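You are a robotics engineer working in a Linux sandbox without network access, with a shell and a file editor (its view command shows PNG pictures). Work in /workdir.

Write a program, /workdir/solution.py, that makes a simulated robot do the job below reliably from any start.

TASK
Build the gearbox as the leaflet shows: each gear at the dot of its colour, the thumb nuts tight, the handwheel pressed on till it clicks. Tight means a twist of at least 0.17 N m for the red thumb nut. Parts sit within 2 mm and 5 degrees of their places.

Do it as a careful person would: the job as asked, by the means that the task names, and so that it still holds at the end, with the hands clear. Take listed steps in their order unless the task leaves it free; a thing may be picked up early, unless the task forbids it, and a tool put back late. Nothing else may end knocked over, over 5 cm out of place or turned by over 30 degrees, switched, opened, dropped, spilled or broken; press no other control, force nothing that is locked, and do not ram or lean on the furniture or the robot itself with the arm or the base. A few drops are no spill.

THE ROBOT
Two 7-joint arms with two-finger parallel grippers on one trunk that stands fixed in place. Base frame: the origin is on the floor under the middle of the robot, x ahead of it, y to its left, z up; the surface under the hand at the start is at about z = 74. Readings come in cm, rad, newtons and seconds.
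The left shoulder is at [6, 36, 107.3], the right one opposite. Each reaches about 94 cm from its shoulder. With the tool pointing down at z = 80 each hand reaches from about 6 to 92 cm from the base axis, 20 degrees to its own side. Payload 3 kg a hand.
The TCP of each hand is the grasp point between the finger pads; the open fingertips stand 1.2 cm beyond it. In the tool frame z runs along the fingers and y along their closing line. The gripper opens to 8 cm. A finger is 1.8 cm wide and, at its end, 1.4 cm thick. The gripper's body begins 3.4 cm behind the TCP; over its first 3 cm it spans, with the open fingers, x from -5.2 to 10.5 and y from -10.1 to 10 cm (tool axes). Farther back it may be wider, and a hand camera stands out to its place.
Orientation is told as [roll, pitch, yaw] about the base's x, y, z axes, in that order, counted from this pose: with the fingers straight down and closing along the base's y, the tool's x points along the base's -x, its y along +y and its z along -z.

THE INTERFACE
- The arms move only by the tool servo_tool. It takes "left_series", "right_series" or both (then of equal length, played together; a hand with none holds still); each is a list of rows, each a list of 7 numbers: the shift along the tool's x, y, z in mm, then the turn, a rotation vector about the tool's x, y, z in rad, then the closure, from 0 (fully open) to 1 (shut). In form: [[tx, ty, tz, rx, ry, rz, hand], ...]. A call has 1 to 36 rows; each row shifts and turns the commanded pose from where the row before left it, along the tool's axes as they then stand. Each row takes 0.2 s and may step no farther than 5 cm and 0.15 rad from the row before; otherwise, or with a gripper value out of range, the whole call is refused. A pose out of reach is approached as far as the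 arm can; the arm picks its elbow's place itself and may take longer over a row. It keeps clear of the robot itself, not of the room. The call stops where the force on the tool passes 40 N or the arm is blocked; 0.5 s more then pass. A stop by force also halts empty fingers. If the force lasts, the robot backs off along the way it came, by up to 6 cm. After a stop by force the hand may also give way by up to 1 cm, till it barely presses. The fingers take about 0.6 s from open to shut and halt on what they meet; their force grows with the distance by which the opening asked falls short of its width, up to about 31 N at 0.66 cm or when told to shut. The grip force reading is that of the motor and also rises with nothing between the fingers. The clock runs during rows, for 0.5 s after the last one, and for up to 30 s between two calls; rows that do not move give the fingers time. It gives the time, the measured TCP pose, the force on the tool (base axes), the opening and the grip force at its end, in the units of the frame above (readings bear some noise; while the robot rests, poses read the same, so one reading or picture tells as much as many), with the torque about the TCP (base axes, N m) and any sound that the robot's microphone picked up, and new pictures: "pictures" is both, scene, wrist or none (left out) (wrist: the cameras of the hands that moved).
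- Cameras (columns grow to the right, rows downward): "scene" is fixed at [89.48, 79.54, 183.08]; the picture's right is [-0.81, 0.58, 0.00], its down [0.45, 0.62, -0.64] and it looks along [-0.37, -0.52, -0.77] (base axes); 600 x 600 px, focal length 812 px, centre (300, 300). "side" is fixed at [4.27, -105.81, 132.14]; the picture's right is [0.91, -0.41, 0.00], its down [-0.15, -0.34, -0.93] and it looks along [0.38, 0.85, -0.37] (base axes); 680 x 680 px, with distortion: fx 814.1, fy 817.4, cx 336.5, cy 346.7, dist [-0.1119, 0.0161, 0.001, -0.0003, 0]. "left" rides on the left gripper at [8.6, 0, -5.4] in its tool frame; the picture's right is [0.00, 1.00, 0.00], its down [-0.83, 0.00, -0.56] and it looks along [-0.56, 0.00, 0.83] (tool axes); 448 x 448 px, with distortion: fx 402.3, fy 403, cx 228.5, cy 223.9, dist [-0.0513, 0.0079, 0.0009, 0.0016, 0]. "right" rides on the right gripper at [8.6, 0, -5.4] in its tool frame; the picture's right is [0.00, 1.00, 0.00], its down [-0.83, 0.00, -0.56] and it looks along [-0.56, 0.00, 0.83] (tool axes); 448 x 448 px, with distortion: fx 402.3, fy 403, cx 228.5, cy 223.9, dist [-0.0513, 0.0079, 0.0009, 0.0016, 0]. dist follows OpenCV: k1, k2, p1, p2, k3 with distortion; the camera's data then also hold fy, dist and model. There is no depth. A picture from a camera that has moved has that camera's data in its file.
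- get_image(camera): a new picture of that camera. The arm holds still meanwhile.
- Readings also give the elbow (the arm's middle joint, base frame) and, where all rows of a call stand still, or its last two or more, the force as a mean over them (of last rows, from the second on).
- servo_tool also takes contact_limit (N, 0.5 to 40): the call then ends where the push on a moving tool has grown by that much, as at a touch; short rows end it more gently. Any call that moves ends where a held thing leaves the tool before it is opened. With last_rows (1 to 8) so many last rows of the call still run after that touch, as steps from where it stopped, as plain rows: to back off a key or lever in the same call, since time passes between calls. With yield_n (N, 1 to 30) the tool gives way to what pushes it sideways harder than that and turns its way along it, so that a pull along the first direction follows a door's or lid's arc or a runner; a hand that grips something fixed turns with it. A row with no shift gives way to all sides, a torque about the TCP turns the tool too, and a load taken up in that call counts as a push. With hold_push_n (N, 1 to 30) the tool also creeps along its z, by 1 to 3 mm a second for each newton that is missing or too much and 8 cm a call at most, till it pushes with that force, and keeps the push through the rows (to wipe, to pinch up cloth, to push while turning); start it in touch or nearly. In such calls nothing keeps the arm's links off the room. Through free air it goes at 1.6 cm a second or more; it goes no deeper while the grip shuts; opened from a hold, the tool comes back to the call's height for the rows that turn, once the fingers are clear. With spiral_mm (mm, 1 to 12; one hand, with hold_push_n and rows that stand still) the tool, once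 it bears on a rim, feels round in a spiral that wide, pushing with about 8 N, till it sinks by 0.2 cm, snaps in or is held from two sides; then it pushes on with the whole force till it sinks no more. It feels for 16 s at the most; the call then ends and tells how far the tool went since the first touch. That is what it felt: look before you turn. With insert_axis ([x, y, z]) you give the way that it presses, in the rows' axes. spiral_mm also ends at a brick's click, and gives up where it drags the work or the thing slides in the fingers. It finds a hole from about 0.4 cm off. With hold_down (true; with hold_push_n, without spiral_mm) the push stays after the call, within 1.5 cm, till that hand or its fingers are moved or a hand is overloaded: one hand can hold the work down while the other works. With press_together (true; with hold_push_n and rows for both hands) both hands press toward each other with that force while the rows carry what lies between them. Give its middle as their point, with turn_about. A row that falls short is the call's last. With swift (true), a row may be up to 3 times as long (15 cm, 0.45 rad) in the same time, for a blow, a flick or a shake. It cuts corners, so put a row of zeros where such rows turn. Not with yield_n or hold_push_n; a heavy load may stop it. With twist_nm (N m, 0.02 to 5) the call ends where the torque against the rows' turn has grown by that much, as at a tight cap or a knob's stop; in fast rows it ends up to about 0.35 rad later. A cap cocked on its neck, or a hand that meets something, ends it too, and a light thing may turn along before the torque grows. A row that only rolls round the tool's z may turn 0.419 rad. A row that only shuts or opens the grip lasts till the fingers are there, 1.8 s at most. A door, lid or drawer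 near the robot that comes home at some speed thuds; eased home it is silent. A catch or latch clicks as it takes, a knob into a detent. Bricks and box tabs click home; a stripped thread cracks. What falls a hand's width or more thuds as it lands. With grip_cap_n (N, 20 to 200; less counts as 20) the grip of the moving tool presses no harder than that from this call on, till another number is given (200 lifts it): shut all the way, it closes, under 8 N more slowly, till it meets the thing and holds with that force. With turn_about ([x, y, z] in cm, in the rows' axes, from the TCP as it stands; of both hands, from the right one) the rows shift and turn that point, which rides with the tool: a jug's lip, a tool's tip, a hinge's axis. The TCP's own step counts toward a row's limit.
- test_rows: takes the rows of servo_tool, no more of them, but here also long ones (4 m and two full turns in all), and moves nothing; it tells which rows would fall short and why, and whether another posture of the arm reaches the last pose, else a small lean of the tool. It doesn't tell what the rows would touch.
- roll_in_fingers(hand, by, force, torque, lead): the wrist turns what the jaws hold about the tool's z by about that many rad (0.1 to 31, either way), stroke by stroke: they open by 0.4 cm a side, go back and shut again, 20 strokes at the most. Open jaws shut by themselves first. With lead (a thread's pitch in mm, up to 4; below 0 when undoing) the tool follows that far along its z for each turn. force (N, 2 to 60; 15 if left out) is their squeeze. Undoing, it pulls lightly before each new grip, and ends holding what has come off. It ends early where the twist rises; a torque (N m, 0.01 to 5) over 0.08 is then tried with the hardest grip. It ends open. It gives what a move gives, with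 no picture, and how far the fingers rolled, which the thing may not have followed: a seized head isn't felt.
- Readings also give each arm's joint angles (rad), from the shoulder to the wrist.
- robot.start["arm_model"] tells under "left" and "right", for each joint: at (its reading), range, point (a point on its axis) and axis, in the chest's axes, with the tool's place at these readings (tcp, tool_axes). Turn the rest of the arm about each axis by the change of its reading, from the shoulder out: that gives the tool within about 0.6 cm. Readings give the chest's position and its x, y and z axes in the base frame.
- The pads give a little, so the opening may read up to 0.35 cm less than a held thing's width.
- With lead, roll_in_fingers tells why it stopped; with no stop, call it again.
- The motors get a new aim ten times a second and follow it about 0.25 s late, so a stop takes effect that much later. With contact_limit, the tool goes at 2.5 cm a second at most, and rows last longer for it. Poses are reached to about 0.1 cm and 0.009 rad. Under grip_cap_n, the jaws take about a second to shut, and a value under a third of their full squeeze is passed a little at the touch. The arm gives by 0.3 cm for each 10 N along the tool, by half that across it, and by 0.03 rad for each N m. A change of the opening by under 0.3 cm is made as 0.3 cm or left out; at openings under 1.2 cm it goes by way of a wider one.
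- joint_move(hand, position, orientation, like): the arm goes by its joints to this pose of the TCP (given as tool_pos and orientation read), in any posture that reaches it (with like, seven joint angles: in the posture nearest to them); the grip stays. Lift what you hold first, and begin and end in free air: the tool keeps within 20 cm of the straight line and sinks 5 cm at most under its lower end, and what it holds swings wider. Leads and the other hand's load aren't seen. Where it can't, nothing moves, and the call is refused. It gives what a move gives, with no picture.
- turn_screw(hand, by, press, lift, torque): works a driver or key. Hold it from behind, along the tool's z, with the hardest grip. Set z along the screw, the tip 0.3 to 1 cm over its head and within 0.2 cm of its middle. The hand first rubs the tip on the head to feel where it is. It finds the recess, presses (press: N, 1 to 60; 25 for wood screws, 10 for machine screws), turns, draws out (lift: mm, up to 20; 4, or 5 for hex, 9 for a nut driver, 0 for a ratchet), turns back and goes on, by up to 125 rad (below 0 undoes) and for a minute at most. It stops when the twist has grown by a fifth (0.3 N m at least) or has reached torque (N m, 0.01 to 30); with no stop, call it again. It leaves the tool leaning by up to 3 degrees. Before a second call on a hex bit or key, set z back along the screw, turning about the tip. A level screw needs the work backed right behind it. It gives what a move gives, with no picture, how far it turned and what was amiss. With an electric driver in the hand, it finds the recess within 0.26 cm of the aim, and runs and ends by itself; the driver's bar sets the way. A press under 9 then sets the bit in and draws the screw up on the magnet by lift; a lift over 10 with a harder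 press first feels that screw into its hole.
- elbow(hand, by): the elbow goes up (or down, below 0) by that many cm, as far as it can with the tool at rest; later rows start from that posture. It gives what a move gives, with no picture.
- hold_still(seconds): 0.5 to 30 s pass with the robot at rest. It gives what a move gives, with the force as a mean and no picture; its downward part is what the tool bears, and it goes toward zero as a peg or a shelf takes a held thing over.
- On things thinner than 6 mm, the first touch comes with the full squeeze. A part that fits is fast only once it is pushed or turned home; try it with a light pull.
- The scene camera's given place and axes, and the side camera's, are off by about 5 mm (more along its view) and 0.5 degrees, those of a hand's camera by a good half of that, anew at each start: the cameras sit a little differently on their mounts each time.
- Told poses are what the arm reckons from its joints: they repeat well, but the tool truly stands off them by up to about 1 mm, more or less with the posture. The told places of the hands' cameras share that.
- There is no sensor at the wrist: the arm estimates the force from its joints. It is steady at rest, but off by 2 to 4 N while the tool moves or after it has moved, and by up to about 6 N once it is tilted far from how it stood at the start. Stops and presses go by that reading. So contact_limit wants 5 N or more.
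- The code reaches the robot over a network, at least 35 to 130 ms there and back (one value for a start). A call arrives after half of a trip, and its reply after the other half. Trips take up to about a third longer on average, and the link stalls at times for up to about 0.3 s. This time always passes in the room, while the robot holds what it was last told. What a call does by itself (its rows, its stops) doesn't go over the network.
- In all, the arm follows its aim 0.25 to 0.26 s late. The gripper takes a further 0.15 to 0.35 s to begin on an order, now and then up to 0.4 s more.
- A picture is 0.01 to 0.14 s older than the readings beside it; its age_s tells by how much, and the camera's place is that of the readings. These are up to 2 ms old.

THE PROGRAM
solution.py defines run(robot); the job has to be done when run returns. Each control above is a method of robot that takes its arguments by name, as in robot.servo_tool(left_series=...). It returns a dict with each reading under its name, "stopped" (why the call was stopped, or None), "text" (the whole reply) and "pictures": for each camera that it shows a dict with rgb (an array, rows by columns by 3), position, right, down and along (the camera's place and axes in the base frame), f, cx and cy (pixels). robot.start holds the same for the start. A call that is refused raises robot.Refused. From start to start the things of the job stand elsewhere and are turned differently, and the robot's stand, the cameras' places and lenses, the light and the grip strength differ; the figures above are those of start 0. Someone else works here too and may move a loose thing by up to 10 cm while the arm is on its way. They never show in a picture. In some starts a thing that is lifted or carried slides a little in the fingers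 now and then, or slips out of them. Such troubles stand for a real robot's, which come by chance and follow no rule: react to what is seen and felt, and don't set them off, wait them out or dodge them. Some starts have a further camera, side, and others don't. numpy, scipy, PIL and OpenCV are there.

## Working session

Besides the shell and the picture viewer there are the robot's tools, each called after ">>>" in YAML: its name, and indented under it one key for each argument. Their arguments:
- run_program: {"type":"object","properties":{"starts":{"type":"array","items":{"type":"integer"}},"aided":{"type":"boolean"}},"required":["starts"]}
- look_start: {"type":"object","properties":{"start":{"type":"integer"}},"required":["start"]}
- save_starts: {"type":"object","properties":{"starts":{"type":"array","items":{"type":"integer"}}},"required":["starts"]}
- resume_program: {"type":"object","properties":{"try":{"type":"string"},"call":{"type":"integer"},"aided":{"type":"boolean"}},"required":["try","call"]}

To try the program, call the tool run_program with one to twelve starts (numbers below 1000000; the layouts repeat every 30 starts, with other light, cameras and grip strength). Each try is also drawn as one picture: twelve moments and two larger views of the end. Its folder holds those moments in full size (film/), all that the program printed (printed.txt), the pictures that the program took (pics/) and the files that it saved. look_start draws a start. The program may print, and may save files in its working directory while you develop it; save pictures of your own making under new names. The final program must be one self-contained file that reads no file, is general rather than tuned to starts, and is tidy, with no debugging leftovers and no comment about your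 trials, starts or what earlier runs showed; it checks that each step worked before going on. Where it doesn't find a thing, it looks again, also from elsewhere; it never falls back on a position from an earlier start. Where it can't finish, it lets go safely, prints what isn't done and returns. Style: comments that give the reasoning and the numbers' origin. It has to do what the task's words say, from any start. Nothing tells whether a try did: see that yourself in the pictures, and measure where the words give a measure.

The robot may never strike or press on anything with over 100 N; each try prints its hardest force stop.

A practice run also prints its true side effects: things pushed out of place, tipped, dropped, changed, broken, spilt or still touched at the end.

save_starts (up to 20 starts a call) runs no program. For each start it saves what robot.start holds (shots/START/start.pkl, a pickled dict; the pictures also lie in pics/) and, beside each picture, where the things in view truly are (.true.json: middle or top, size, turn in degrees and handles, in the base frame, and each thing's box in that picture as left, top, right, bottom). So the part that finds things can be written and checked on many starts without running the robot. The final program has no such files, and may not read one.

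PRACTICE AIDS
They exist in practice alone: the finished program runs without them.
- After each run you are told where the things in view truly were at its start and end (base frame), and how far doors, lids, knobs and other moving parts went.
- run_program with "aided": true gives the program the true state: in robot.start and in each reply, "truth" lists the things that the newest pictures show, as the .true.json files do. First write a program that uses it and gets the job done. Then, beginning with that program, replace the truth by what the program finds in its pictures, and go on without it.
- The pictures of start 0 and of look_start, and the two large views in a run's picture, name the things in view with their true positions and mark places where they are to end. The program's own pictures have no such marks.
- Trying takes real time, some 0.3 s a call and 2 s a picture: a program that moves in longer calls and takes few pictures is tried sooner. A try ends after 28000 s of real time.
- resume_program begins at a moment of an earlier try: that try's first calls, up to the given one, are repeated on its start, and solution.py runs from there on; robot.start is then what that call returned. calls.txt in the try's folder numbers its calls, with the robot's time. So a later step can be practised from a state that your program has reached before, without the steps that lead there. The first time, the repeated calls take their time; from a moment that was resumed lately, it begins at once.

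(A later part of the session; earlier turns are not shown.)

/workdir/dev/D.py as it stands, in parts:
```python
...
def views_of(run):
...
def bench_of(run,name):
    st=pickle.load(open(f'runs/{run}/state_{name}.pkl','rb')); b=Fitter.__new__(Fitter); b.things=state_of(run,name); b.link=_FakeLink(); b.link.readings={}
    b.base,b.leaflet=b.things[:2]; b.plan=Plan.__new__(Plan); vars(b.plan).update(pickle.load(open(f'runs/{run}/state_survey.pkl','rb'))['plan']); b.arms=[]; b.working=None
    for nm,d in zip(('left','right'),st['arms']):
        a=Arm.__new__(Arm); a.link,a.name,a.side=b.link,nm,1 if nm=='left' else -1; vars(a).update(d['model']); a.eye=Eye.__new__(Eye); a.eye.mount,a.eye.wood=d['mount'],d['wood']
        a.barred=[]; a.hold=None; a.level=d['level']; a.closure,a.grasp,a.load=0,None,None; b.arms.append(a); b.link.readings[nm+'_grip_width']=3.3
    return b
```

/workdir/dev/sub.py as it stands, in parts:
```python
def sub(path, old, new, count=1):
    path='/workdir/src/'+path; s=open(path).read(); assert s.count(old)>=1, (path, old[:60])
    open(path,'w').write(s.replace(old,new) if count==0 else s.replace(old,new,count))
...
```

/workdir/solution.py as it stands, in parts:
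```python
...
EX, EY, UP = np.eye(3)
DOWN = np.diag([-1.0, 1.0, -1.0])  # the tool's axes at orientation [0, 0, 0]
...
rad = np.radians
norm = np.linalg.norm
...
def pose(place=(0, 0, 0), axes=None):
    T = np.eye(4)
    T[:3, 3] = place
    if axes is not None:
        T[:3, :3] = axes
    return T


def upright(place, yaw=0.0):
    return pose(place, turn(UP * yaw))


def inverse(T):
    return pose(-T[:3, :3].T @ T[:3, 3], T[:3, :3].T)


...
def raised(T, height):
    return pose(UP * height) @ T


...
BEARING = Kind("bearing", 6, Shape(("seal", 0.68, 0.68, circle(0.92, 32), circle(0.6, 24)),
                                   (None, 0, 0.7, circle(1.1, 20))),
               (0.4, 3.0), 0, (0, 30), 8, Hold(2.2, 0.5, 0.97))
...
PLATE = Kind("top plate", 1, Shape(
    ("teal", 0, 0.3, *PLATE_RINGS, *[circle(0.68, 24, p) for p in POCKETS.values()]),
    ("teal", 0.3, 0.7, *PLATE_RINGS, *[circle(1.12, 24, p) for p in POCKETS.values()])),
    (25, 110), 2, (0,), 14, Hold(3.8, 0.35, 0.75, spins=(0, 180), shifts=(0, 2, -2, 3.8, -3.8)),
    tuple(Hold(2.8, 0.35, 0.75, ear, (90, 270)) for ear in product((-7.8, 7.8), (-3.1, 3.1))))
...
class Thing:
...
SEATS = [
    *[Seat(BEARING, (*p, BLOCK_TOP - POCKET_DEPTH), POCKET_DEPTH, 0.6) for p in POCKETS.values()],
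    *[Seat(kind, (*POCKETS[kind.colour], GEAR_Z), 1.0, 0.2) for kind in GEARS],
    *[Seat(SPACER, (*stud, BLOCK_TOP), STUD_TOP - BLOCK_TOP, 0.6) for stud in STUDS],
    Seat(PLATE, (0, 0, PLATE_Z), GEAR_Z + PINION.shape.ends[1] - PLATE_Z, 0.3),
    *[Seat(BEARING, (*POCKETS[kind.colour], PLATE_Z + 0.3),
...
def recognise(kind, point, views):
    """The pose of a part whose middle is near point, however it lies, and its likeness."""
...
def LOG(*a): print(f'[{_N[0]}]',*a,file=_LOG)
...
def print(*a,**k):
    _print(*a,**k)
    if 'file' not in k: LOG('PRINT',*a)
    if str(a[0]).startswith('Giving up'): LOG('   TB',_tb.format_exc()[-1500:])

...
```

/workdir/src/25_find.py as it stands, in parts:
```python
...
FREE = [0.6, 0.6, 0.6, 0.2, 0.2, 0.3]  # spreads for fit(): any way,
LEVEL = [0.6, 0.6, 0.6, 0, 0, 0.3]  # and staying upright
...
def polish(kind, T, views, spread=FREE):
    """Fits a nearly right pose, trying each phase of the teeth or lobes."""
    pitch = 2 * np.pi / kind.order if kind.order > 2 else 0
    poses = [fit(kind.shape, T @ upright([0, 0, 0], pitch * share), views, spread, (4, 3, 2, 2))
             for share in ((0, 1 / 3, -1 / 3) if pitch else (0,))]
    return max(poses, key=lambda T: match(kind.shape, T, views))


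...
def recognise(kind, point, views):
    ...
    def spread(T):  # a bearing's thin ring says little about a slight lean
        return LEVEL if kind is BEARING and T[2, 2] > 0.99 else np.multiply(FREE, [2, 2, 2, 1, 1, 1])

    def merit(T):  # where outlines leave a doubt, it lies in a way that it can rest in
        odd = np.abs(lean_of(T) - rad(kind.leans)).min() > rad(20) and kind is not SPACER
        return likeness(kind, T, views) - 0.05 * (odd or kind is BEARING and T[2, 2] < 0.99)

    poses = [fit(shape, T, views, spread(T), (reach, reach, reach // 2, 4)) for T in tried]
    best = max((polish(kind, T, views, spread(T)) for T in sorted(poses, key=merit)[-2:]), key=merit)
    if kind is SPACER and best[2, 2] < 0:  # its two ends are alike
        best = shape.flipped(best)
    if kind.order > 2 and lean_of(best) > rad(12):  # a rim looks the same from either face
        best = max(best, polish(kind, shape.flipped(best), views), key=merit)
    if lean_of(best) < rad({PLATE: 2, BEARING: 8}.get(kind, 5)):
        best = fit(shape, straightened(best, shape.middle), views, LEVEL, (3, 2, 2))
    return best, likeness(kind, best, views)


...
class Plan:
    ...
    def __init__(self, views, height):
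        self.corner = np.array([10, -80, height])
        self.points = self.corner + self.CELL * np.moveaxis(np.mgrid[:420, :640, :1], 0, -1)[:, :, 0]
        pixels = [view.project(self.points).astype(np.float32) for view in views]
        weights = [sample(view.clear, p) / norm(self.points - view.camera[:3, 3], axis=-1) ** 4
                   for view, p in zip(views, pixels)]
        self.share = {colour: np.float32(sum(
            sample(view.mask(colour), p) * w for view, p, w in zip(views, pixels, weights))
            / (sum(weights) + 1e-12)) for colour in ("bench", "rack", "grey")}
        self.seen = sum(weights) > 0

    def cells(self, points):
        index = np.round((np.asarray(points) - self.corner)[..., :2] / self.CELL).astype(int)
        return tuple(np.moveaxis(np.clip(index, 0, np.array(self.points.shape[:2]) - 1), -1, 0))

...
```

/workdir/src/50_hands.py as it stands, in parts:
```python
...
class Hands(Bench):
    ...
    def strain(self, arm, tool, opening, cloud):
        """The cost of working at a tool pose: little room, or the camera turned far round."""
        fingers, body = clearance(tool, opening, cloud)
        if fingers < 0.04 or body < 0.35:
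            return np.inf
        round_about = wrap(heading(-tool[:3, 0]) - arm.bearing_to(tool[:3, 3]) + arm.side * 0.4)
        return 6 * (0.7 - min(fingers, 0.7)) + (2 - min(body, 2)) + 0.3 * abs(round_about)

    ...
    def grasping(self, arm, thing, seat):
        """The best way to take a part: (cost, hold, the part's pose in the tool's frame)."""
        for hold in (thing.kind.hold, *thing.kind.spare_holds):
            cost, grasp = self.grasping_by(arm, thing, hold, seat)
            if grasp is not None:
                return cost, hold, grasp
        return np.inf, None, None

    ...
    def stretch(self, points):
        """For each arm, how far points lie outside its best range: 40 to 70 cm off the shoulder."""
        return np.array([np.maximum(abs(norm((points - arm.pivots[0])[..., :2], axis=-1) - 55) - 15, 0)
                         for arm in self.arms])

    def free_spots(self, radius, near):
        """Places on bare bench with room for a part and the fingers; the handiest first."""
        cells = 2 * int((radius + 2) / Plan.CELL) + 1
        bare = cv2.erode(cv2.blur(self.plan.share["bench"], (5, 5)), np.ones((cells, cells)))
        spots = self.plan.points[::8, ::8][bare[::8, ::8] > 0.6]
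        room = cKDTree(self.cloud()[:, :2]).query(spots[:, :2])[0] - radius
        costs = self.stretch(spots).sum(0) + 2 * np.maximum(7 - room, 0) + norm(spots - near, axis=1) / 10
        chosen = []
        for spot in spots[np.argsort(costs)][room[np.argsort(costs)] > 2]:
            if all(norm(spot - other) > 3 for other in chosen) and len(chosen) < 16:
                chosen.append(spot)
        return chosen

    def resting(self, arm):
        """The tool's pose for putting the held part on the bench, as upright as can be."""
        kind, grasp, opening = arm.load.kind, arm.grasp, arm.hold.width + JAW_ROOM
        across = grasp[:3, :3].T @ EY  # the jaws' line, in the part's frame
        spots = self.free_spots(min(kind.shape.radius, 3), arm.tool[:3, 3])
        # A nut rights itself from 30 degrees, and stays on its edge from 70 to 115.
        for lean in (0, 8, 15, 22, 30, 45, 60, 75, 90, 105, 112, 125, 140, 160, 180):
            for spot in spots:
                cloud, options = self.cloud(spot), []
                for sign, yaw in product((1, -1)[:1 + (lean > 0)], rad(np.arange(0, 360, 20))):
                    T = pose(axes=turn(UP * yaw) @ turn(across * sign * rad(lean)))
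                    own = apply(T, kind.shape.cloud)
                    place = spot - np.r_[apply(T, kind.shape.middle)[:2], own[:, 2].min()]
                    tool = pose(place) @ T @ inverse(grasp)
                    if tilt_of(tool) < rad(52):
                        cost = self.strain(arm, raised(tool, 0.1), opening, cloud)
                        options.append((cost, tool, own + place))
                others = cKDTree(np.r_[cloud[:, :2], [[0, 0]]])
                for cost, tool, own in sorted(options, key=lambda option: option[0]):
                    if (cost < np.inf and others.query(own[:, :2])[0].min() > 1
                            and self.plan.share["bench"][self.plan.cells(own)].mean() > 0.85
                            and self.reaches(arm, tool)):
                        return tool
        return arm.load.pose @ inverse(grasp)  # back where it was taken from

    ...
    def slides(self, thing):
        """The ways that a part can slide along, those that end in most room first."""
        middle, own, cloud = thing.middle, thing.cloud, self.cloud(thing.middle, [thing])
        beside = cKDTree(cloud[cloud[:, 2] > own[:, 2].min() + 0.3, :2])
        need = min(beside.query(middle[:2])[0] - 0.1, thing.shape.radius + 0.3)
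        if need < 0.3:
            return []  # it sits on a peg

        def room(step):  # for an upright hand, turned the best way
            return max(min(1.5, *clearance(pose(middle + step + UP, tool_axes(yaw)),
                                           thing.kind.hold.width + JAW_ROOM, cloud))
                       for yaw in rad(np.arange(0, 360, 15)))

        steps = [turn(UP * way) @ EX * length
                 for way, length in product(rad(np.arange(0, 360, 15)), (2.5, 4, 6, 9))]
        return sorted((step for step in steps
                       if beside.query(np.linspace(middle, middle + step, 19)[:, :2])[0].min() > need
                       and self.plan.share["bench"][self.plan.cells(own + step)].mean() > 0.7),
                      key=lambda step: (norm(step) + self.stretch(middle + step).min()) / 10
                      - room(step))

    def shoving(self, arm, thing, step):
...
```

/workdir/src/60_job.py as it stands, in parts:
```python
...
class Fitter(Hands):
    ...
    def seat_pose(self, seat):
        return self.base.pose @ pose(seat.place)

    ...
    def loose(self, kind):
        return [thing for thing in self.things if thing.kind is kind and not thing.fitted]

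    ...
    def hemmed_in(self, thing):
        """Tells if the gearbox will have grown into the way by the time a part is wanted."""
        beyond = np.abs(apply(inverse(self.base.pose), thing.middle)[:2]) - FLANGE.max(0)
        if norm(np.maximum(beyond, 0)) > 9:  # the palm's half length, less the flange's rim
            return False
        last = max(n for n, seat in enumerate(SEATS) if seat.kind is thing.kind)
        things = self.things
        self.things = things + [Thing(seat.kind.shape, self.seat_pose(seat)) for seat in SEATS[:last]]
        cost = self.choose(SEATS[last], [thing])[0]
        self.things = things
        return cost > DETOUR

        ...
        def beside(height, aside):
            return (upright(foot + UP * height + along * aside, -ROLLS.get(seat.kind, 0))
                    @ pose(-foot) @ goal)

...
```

```bash
cd /workdir && grep -E 'PRINT|INSPECT|PICKED|SITS|FILLED|SETDOWN|REGARD' runs/036_start64/log.txt | cut -c1-120 | awk 'NR<=16 || /PRINT|FILLED/' ; grep -E 'PRINT|INSPECT|PICKED|SITS|FILLED|SETDOWN|REGARD' runs/036_start64/log.txt | cut -c1-120 | tail -16
```

```text
[1014] INSPECT right top plate [43.61 11.07 75.73] lean 6
[1022] REGARD [ 0.04 -0.01  0.82] by [ 0.05 -0.01  0.07] [-0.   0.  -0.4] like 0.97
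[1022] PICKED right top plate SPARE pitch 0 [-0.   -0.    0.75] 2.69
[1026] REGARD [-0.16  0.08  1.02] by [-0.2   0.09  0.2 ] [0.  0.  1.5] like 0.93
[1029] SETDOWN right [64.28 12.2  81.15] lean 0
[1033] INSPECT right top plate [66.03  4.08 74.41] lean 0
[1038] INSPECT left top plate [66.08  4.   74.42] lean 0
[1046] REGARD [-0.01 -0.03  1.1 ] by [-0.06 -0.03  0.16] [ 0.1 -0.3  0.5] like 0.80
[1046] PICKED left top plate SPARE pitch 0 [0.  0.  0.9] 2.69
[1048] REGARD [-0.03 -0.    1.12] by [-0.02  0.03  0.02] [ 0.   0.1 -0. ] like 0.91
[1051] SETDOWN left [67.72 -4.16 81.15] lean 0
[1055] INSPECT left top plate [66.02  4.04 74.45] lean 0
[1063] REGARD [-0.05 -0.04  1.07] by [-0.06 -0.04  0.19] [ 0.8 -0.3  0.5] like 0.78
[1063] PICKED left top plate SPARE pitch 0 [-0.   0.   0.9] 2.69
[1065] REGARD [-0.07 -0.01  1.08] by [-0.02  0.03  0.01] [ 0.1  0.  -0. ] like 0.89
[1068] SETDOWN left [67.63 -4.24 81.21] lean 0
[1106] PRINT Trying again: the top plate can't be brought upright into a hand.
[1174] PRINT Trying again: lifting the top plate: stopped in row 6 (left hand): the held thing left the tool; the comman
[1238] FILLED 10 top plate cpu 138
[1102] SETDOWN left [67.5  -4.19 81.2 ] lean 0
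[1106] INSPECT left top plate [65.84  4.03 74.43] lean 0
[1106] PRINT Trying again: the top plate can't be brought upright into a hand.
[1148] INSPECT left top plate [65.8   4.04 74.43] lean 0
[1156] REGARD [-0.01 -0.04  1.04] by [-0.02 -0.04  0.18] [ 0.4 -0.2  0.5] like 0.78
[1156] PICKED left top plate SPARE pitch 0 [-0.   0.   0.9] 2.69
[1158] REGARD [-0.03 -0.    1.08] by [-0.02  0.04  0.03] [-0.   0.1 -0.1] like 0.90
[1161] SETDOWN left [67.7  11.79 81.22] lean 1
[1165] INSPECT left top plate [66.06 19.78 74.39] lean 0
[1174] PRINT Trying again: lifting the top plate: stopped in row 6 (left hand): the held thing left the tool; the comman
[1216] INSPECT left top plate [65.89 19.81 74.47] lean 0
[1224] REGARD [-2.01 -0.    0.85] by [0. 0. 0.] [0. 0. 0.] like 0.53
[1224] PICKED left top plate  pitch 0 [-2.  -0.   0.9] 3.71
[1226] REGARD [-2.01 -0.    0.85] by [0. 0. 0.] [0. 0. 0.] like 0.54
[1238] SITS top plate [-0.028  0.093  0.042] 0.1 0.89 0.63
[1238] FILLED 10 top plate cpu 138
```

```bash
cd /workdir && python - <<'E'
exec(open('dev/sub.py').read())
sub('50_hands.py','''                        cost = self.strain(arm, raised(tool, 0.1), opening, cloud)
                        options.append((cost, tool, own + place))
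''','''                        cost = self.strain(arm, raised(tool, 0.1), opening, cloud)
                        if kind is PLATE:  # the hand will need room across its waist next
                            cost += min(self.strain(arm, upright(place + UP * 1.4, yaw + spin)
                                                    @ pose(axes=DOWN), opening + 1, cloud)
                                        for spin in rad(kind.hold.spins))
                        options.append((cost, tool, own + place))
''')
import re
s=open('src/60_job.py').read()
s=re.sub(r"^ *LOG\(.*\n","",s,flags=re.M); open('src/60_job.py','w').write(s)
E
cat > dev/t.py <<'E'
exec(open('dev/D.py').read())
for r,n,p in (('028_start64',(972,974),[43.68,11.05,75.73]),('028_start68',(924,926),[42.5,-3.7,75.74])):
    V=[v for v in views_of(r) if v.n in n]; b=bench_of(r,'9'); t=b.loose(PLATE)[0]; P,s=recognise(PLATE,np.array(p),V)
    for a in b.arms:
        t.pose=P; c,h,g=b.grasping(a,t,SEATS[10]); t0=time.time()
        a.load,a.grasp,a.hold=t,g,h; T=t.pose@inverse(g); b.link.readings.update({a.name+'_tool_pos':T[:3,3],a.name+'_orientation':[0,0,0]}); rr=b.resting(a); a.load=None; t.pose=rr@g
        print(a.name,t.middle,'%.1f s'%(time.time()-t0),[(round(x[0],1),x[1] is PLATE.hold) for x in (b.grasping(k,t,SEATS[10]) for k in b.arms)])
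E
python dev/t.py; python dev/build.py; awk 'length>100{print FILENAME":"FNR": "length}' src/*.py; python - <<'E'
import ast,re
s=open('/workdir/solution.py').read(); t=ast.parse(s)
names=[n.name for n in ast.walk(t) if isinstance(n,(ast.FunctionDef,ast.ClassDef))]+[x.id for n in t.body if isinstance(n,ast.Assign) for tg in n.targets for x in ast.walk(tg) if isinstance(x,ast.Name)]+[a.asname or a.name for n in t.body if isinstance(n,(ast.Import,ast.ImportFrom)) for a in n.names]
print([n for n in names if len(re.findall(r'\b'+re.escape(n)+r'\b',s))<2])
for f in ast.walk(t):
    if isinstance(f,ast.FunctionDef):
        st={x.id for x in ast.walk(f) if isinstance(x,ast.Name) and isinstance(x.ctx,ast.Store)}|{a.arg for a in f.args.args}
        ld={x.id for x in ast.walk(f) if isinstance(x,ast.Name) and isinstance(x.ctx,ast.Load)}
        if st-ld-{'_','self'}: print(f.name,st-ld-{'_','self'})
E
sed -n 1,270p src/20_view.py
```

```text
left [66.    12.    74.873] 2.1 s [(np.float64(9.5), True), (np.float64(9.3), True)]
right [66.    20.    74.873] 2.4 s [(np.float64(6.6), True), (np.float64(33.7), False)]
left [ 32.    -22.     74.873] 0.6 s [(np.float64(5.1), True), (np.float64(8.0), True)]
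right [ 32.    -22.     74.873] 0.6 s [(np.float64(5.0), True), (np.float64(6.4), True)]
src/25_find.py:87: 101
src/25_find.py:94: 101
src/25_find.py:133: 101
src/50_hands.py:242: 103
src/50_hands.py:251: 106
src/50_hands.py:315: 101
src/60_job.py:100: 102
['run']

# ---------------------------------------------------------------- pictures

# Colours are told apart in the plane (log R/G, log B/G), which shade hardly changes.
# Each camera's cast is taken out by moving the bench's wood to WOOD; greys then lie at 0.
WOOD = np.array([0.15, -0.28])
PAINTS = {  # hue from, hue to (degrees in that plane), least strength
    "red": (-20, 25, 0.45), "seal": (-22, 35, 0.33), "blue": (100, 155, 0.33),
    "teal": (160, 196, 0.33), "green": (198, 245, 0.33), "yellow": (255, 288, 0.80),
    "orange": (296, 338, 0.80)}
FINE = 3  # silhouettes are drawn this many times finer than the pixels


def chroma_of(rgb):
    soft = np.log(cv2.GaussianBlur(rgb.astype(np.float32), (0, 0), 0.7) + 8)
    return soft[..., [0, 2]] - soft[..., 1:2]


def sample(image, pixels):
    """Bilinear values at a two-dimensional array of pixel positions."""
    return cv2.remap(image, pixels.astype(np.float32), None, cv2.INTER_LINEAR)


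class Eye:
    """A hand camera: its pose in the tool's frame and the colour it sees the bench in."""

    def __init__(self, picture, tool):
        axes = np.array([picture[name] for name in ("right", "down", "along")]).T
        self.mount = inverse(tool) @ pose(picture["position"], turn(turn_of(axes)))
        self.wood = WOOD

    def balance(self, views):
        """Takes the commonest woody colour in views of the bench for its wood."""
        seen = np.concatenate([chroma_of(view.rgb)[::4, ::4].reshape(-1, 2) for view in views])
        self.wood = np.median(seen[norm(seen - WOOD, axis=1) < 0.2], 0)


class View:
    """One picture, with the tool's pose and the jaws' opening at that moment."""

    def __init__(self, eye, picture, tool, opening):
        self.eye, self.tool, self.opening = eye, tool, opening
        self.base = None  # the base's pose, once known
        self.rgb = np.asarray(picture["rgb"])
        self.focal = np.array([picture["f"], picture.get("fy", picture["f"])])
        self.centre = np.array([picture["cx"], picture["cy"]])
        self.lens = np.array(picture.get("dist", np.zeros(5)), float)
        self.size = np.array(self.rgb.shape[1::-1])
        self.masks, self.labelled = {}, {}

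    @property
    def camera(self):
        return self.tool @ self.eye.mount

    def seen_from(self, frame):
        """The same picture with another frame for the world."""
        view = copy(self)
        view.tool = inverse(frame) @ self.tool
        view.base = None if self.base is None else inverse(frame) @ self.base
        return view

    def past(self, shape, T):
        """The same picture less what a thing in the foreground hides."""
        view, hidden = copy(self), self.footprint(shape, T, next(iter(shape.prisms)))
        view.clear = self.clear * (cv2.dilate(hidden.astype(np.uint8), np.ones((9, 9))) == 0)
        return view

    def bend(self, local):
        """Pixels of points given in the camera's own frame."""
        flat = local[..., :2] / np.maximum(local[..., 2:], 0.5)
        x, y = np.moveaxis(np.clip(flat, -8, 8), -1, 0)
        k1, k2, p1, p2, k3 = self.lens
        r = np.minimum(x * x + y * y, 1.0)  # the lens model only holds within the picture
        gain = 1 + r * (k1 + r * (k2 + r * k3))
        return np.stack([x * gain + 2 * p1 * x * y + p2 * (r + 2 * x * x),
                         y * gain + 2 * p2 * x * y + p1 * (r + 2 * y * y)],
                        -1) * self.focal + self.centre

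    def project(self, points):
        return self.bend(apply(inverse(self.camera), points))

    def ray(self, pixel):
        flat = (np.asarray(pixel, float) - self.centre) / self.focal
        straight = cv2.undistortPoints(flat.reshape(1, 1, 2), np.eye(3), self.lens)
        return self.camera[:3, :3] @ unit(np.r_[straight.ravel(), 1])

    def hit(self, pixel, height):
        """Where a pixel's ray meets a level plane."""
        origin, ray = self.camera[:3, 3], self.ray(pixel)
        return origin + ray * (height - origin[2]) / min(ray[2], -0.02)

    @cached_property
    def clear(self):
        """1 where the picture shows the room: off the border and the fingers."""
        free = np.zeros(self.rgb.shape[:2], np.uint8)
        free[3:-3, 3:-3] = 1
        for low, high in finger_boxes(self.opening):
            corners = np.array(list(product(*zip(low - 0.08, high + 0.08))))
            pixels = self.project(apply(self.tool, corners)).astype(np.int32)
            cv2.fillConvexPoly(free, cv2.convexHull(pixels), 0)
        return free

    def sees(self, pixels):
        return sample(self.clear, np.reshape(pixels, (-1, 1, 2))).ravel() > 0

    def mask(self, colour):
        """How surely each pixel has that colour, from 0 to 1."""
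        if colour == "white" and colour not in self.masks:
            self.masks[colour] = self.mask("grey") * self.brighter_than_base()
        if colour not in self.masks:
            a, b = np.moveaxis(chroma_of(self.rgb) - self.eye.wood + WOOD, -1, 0)
            toward_wood = (a * WOOD[0] + b * WOOD[1]) / (WOOD @ WOOD)  # grey 0, bench 1
            if colour in PAINTS:
                first, last, least = PAINTS[colour]
                hue = (np.degrees(np.arctan2(b, a)) - first) % 360
                sure = (hue < last - first) * (0.5 + (np.hypot(a, b) - least) / 0.2)
            else:
                plain = np.hypot(a - toward_wood * WOOD[0], b - toward_wood * WOOD[1]) < 0.16
                low, high = {"grey": (-1.0, 0.55), "bench": (0.55, 1.3), "rack": (1.3, 2.6)}[colour]
                sure = plain * (0.5 + np.minimum(toward_wood - low, high - toward_wood) / 0.3)
            self.masks[colour] = np.clip(sure, 0, 1).astype(np.float32)
        return self.masks[colour]

    def brighter_than_base(self):
        """1 off the base; on it, how surely a pixel is lighter than the base's dark grey."""
        sure = np.ones(self.rgb.shape[:2], np.float32)
        region = None if self.base is None else self.footprint(BASE, self.base, "grey")
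        if region is not None and np.sum(region & (self.mask("grey") > 0.5)) > 200:
            light = cv2.GaussianBlur(self.rgb.mean(2), (0, 0), 0.7)
            dark = np.median(light[region & (self.mask("grey") > 0.5)])
            region = cv2.dilate(region.astype(np.uint8), np.ones((7, 7))) > 0
            sure[region] = np.clip((light[region] / dark - 1.15) / 0.4, 0, 1)
        return sure

    def patches(self, colour):
        """The connected patches of a colour: label picture, areas and centres (0 is none)."""
        if colour not in self.labelled:
            solid = (self.mask(colour) > 0.5) * self.clear
            _, labels, stats, centres = cv2.connectedComponentsWithStats(solid)
            self.labelled[colour] = labels.astype(np.uint16), stats[:, 4], centres
        return self.labelled[colour]

    def silhouette(self, shape, T, colour):
        """Draws a shape at pose T. Gives the fine canvas and its corner pixel, or None."""
        to_camera = inverse(self.camera) @ T
        drawn = [[self.bend(apply(to_camera, ring)) for ring in prism]
                 for prism in shape.prisms[colour]]
        every = np.concatenate([ring.reshape(-1, 2) for prism in drawn for ring in prism])
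        corner = np.maximum(np.floor(every.min(0)) - 2, 0)
        extent = np.minimum(every.max(0) + 3, self.size) - corner
        if extent.min() < 3:
            return None
        canvas = np.zeros((extent[::-1] * FINE).astype(int), np.uint8)
        for prism in drawn:
            rings = [np.round((ring - corner) * FINE * 16).astype(np.int32) for ring in prism]
            for end in range(len(rings[0])):
                cv2.fillPoly(canvas, [ring[end] for ring in rings], 1, shift=4)
            for ring in rings if len(rings[0]) == 2 else ():
                beside = np.roll(ring, 1, axis=1)
                for wall in np.stack([ring[0], ring[1], beside[1], beside[0]], 1):
                    cv2.fillConvexPoly(canvas, wall, 1, shift=4)
        insert = shape.facing_insert(inverse(to_camera)[:3, 3])
        if len(insert):
            ring = (self.bend(apply(to_camera, insert)) - corner) * FINE * 16
            cv2.fillPoly(canvas, [np.round(ring).astype(np.int32)], 0, shift=4)
        return canvas, corner

    def footprint(self, shape, T, colour):
        """The pixels off the fingers that a shape covers."""
        drawn, drawing = np.zeros(self.clear.shape, bool), self.silhouette(shape, T, colour)
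        if drawing:
            coarse, (u, v) = drawing[0][::FINE, ::FINE], drawing[1].astype(int)
            drawn[v:v + coarse.shape[0], u:u + coarse.shape[1]] = coarse
        return drawn & (self.clear > 0)

    def outline(self, shape, T, colour):
        """The visible silhouette: pixels, outward normals and the part's points there."""
        drawing = self.silhouette(shape, T, colour)
        pixels, normals = [np.zeros((0, 2))], [np.zeros((0, 2))]
        if drawing:
            contours = cv2.findContours(drawing[0], cv2.RETR_LIST, cv2.CHAIN_APPROX_NONE)[0]
            step = max(2 * FINE, sum(map(len, contours)) // 300)
            for line in (c[:, 0] for c in contours if len(c) > 6 * FINE):
                along = (np.roll(line, -4, 0) - np.roll(line, 4, 0))[::step]
                pixels.append(line[::step] / FINE + drawing[1])
                normals.append(unit(np.c_[-along[:, 1], along[:, 0]].astype(float)))
        pixels, normals = np.concatenate(pixels), np.concatenate(normals)
        if len(pixels):
            shown = self.sees(pixels + 2 * normals) & self.sees(pixels - 2 * normals)
            pixels, normals = pixels[shown], normals[shown]
        own = np.r_[shape.walls[colour], shape.facing_insert((inverse(T) @ self.camera)[:3, 3])]
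        return pixels, normals, own[cKDTree(self.project(apply(T, own))).query(pixels)[1]]

    def edges(self, colour, pixels, normals, reach):
        """How far out along each normal the colour ends (px), and whether it does."""
        steps = np.arange(-reach - 2, reach + 2) + 0.5
        profile = sample(self.mask(colour), pixels[:, None] + steps[:, None] * normals[:, None])
        pairs = (profile[:, 1:] + profile[:, :-1]) / 2
        drop, offsets = pairs[:, :-2] - pairs[:, 2:], np.arange(-reach, reach + 1.0)
        best = np.argmax(drop - 0.3 * np.abs(offsets) / reach, 1)
        found, offset = drop[np.arange(len(best)), best] > 0.45, offsets[best]
        # To a fraction of a pixel: where the two sides' colours are mixed half and half.
        # Mere darkening of the outer colour counts little, as shadows lie along edges.
        steps = offset[:, None] + np.linspace(-2.25, 2.25, 10)
        strip = sample(self.rgb, pixels[:, None] + steps[..., None] * normals[:, None]) * 1.0
        inner, outer = strip[:, :2].mean(1), strip[:, -2:].mean(1)
        change = inner - outer
        gauge = change - 0.85 * unit(outer) * np.sum(change * unit(outer), 1, keepdims=True)
        share = np.einsum("nsc,nc->ns", strip - outer[:, None], gauge)
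        share /= np.maximum(np.sum(change * gauge, 1, keepdims=True), 1.0)
        return offset - 2.5 + 0.5 * np.clip(share, 0, 1).sum(1), found


# ---------------------------------------------------------------- fitting shapes to pictures

def nudged(T, step, pivot):
    """T shifted by step[:3] and turned by step[3:] about one of its points (base axes)."""
    centre = apply(T, pivot)
    return pose(centre + step[:3], turn(step[3:])) @ pose(-centre) @ T


def fit(shape, T, views, spread, reaches=(12, 8, 5, 3, 2, 2), mount_spread=None):
    """Moves pose T till the shape's outline lies on the colour edges of all the views.

    spread tells how far T may be off in each of its six ways. Edges are sought ever
    nearer (reaches, px), so that hidden stretches drop out. Blur may swell the shape by
    0.4 px, and at an unknown height it may be 1.5 % off in size; else either would be
    taken for nearness. With mount_spread the camera's place on the hand is fitted too.
    """
    if not views:
        return T
    eye = views[0].eye
    first_mount = eye.mount
    scale = np.r_[spread, np.zeros(6) if mount_spread is None else mount_spread]
    x = np.zeros(12)  # the change so far, in units of scale
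    growth = 1e-3 * 0.015 * (spread[2] > 0)

    def state(x):
        step = x * scale
        return nudged(T, step[:6], shape.middle), first_mount @ pose(step[6:9], turn(step[9:]))

    for reach in reaches:
        now = state(x)
        trials = [state(x + 1e-3 * way) for way in np.eye(12)[scale > 0]]
        trials.append((now[0] @ pose(-growth * shape.middle, np.eye(3) * (1 + growth)), now[1]))
        slopes, misses = [], []
        for view, colour in product(views, shape.prisms):
            pixels, normals, own = view.outline(shape, now[0], colour)
            if len(pixels) < 4:
                continue
            offset, found = view.edges(colour, pixels, normals, reach)
            spots = np.array([view.bend(apply(inverse(view.tool @ mount) @ part, own))
                              for part, mount in [now] + trials])
            slopes.append(np.sum((spots[1:] - spots[0]) * normals, -1).T[found] / 1e-3)
            misses.append(offset[found])
        if not slopes:
            break
        slopes, misses = np.concatenate(slopes), np.concatenate(misses)
        slopes = np.c_[slopes, np.full(len(slopes), 0.4)]
        step = np.zeros(slopes.shape[1])
        for _ in range(4):  # Tukey's weights; neighbouring points share their errors
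            off = (misses - slopes @ step) / (reach + 1.0)
            weight = np.clip(1 - off ** 2, 0, 1) ** 2 / (0.5 * reach) ** 2
            step = np.linalg.solve(slopes.T @ (slopes * weight[:, None]) + np.eye(len(step)),
                                   slopes.T @ (misses * weight) - np.r_[x[scale > 0], 0, 0])
        x[scale > 0] += step[:-2]
        eye.mount = state(x)[1]
    return state(x)[0]
```

```bash
cd /workdir && python - <<'E'
exec(open('dev/sub.py').read())
sub('25_find.py','''        return LEVEL if kind is BEARING and T[2, 2] > 0.99 else np.multiply(FREE, [2, 2, 2, 1, 1, 1])
''','''        flat = kind is BEARING and T[2, 2] > 0.99
        return LEVEL if flat else np.multiply(FREE, [2, 2, 2, 1, 1, 1])
''')
sub('25_find.py','''    best = max((polish(kind, T, views, spread(T)) for T in sorted(poses, key=merit)[-2:]), key=merit)
''','''    poses = [polish(kind, T, views, spread(T)) for T in sorted(poses, key=merit)[-2:]]
    best = max(poses, key=merit)
''')
sub('25_find.py','''        self.points = self.corner + self.CELL * np.moveaxis(np.mgrid[:420, :640, :1], 0, -1)[:, :, 0]
''','''        grid = np.moveaxis(np.mgrid[:420, :640, :1], 0, -1)[:, :, 0]  # as far as the arms reach
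        self.points = self.corner + self.CELL * grid
''')
sub('50_hands.py','''        return np.array([np.maximum(abs(norm((points - arm.pivots[0])[..., :2], axis=-1) - 55) - 15, 0)
                         for arm in self.arms])
''','''        reach = np.array([norm((points - arm.pivots[0])[..., :2], axis=-1) for arm in self.arms])
        return np.maximum(abs(reach - 55) - 15, 0)
''')
sub('50_hands.py','''        costs = self.stretch(spots).sum(0) + 2 * np.maximum(7 - room, 0) + norm(spots - near, axis=1) / 10
''','''        costs = (self.stretch(spots).sum(0) + 2 * np.maximum(7 - room, 0)
                 + norm(spots - near, axis=1) / 10)
''')
sub('50_hands.py','''        return sorted((step for step in steps
                       if beside.query(np.linspace(middle, middle + step, 19)[:, :2])[0].min() > need
                       and self.plan.share["bench"][self.plan.cells(own + step)].mean() > 0.7),
                      key=lambda step: (norm(step) + self.stretch(middle + step).min()) / 10
                      - room(step))
''','''        steps = [step for step in steps
                 if beside.query(np.linspace(middle, middle + step, 19)[:, :2])[0].min() > need
                 and self.plan.share["bench"][self.plan.cells(own + step)].mean() > 0.7]
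        return sorted(steps, key=lambda step: (
            norm(step) + self.stretch(middle + step).min()) / 10 - room(step))
''')
sub('60_job.py','''        things = self.things
        self.things = things + [Thing(seat.kind.shape, self.seat_pose(seat)) for seat in SEATS[:last]]
''','''        things, built = self.things, SEATS[:last]
        self.things = things + [Thing(seat.kind.shape, self.seat_pose(seat)) for seat in built]
''')
E
python dev/build.py; awk 'length>100{print FILENAME":"FNR": "length}' src/*.py; grep -n 'LOG\|open(\|pickle\|truth' solution.py; python -c "import solution" && python dev/t.py | tail -1; rm -rf src_040; cp -r src src_040; cp solution.py v/final_040.py; df -h /workdir | tail -1
```

```text
right [ 32.    -22.     74.873] 0.7 s [(np.float64(5.0), True), (np.float64(6.4), True)]
/dev/vda        252G   17G   65G  21% /
```

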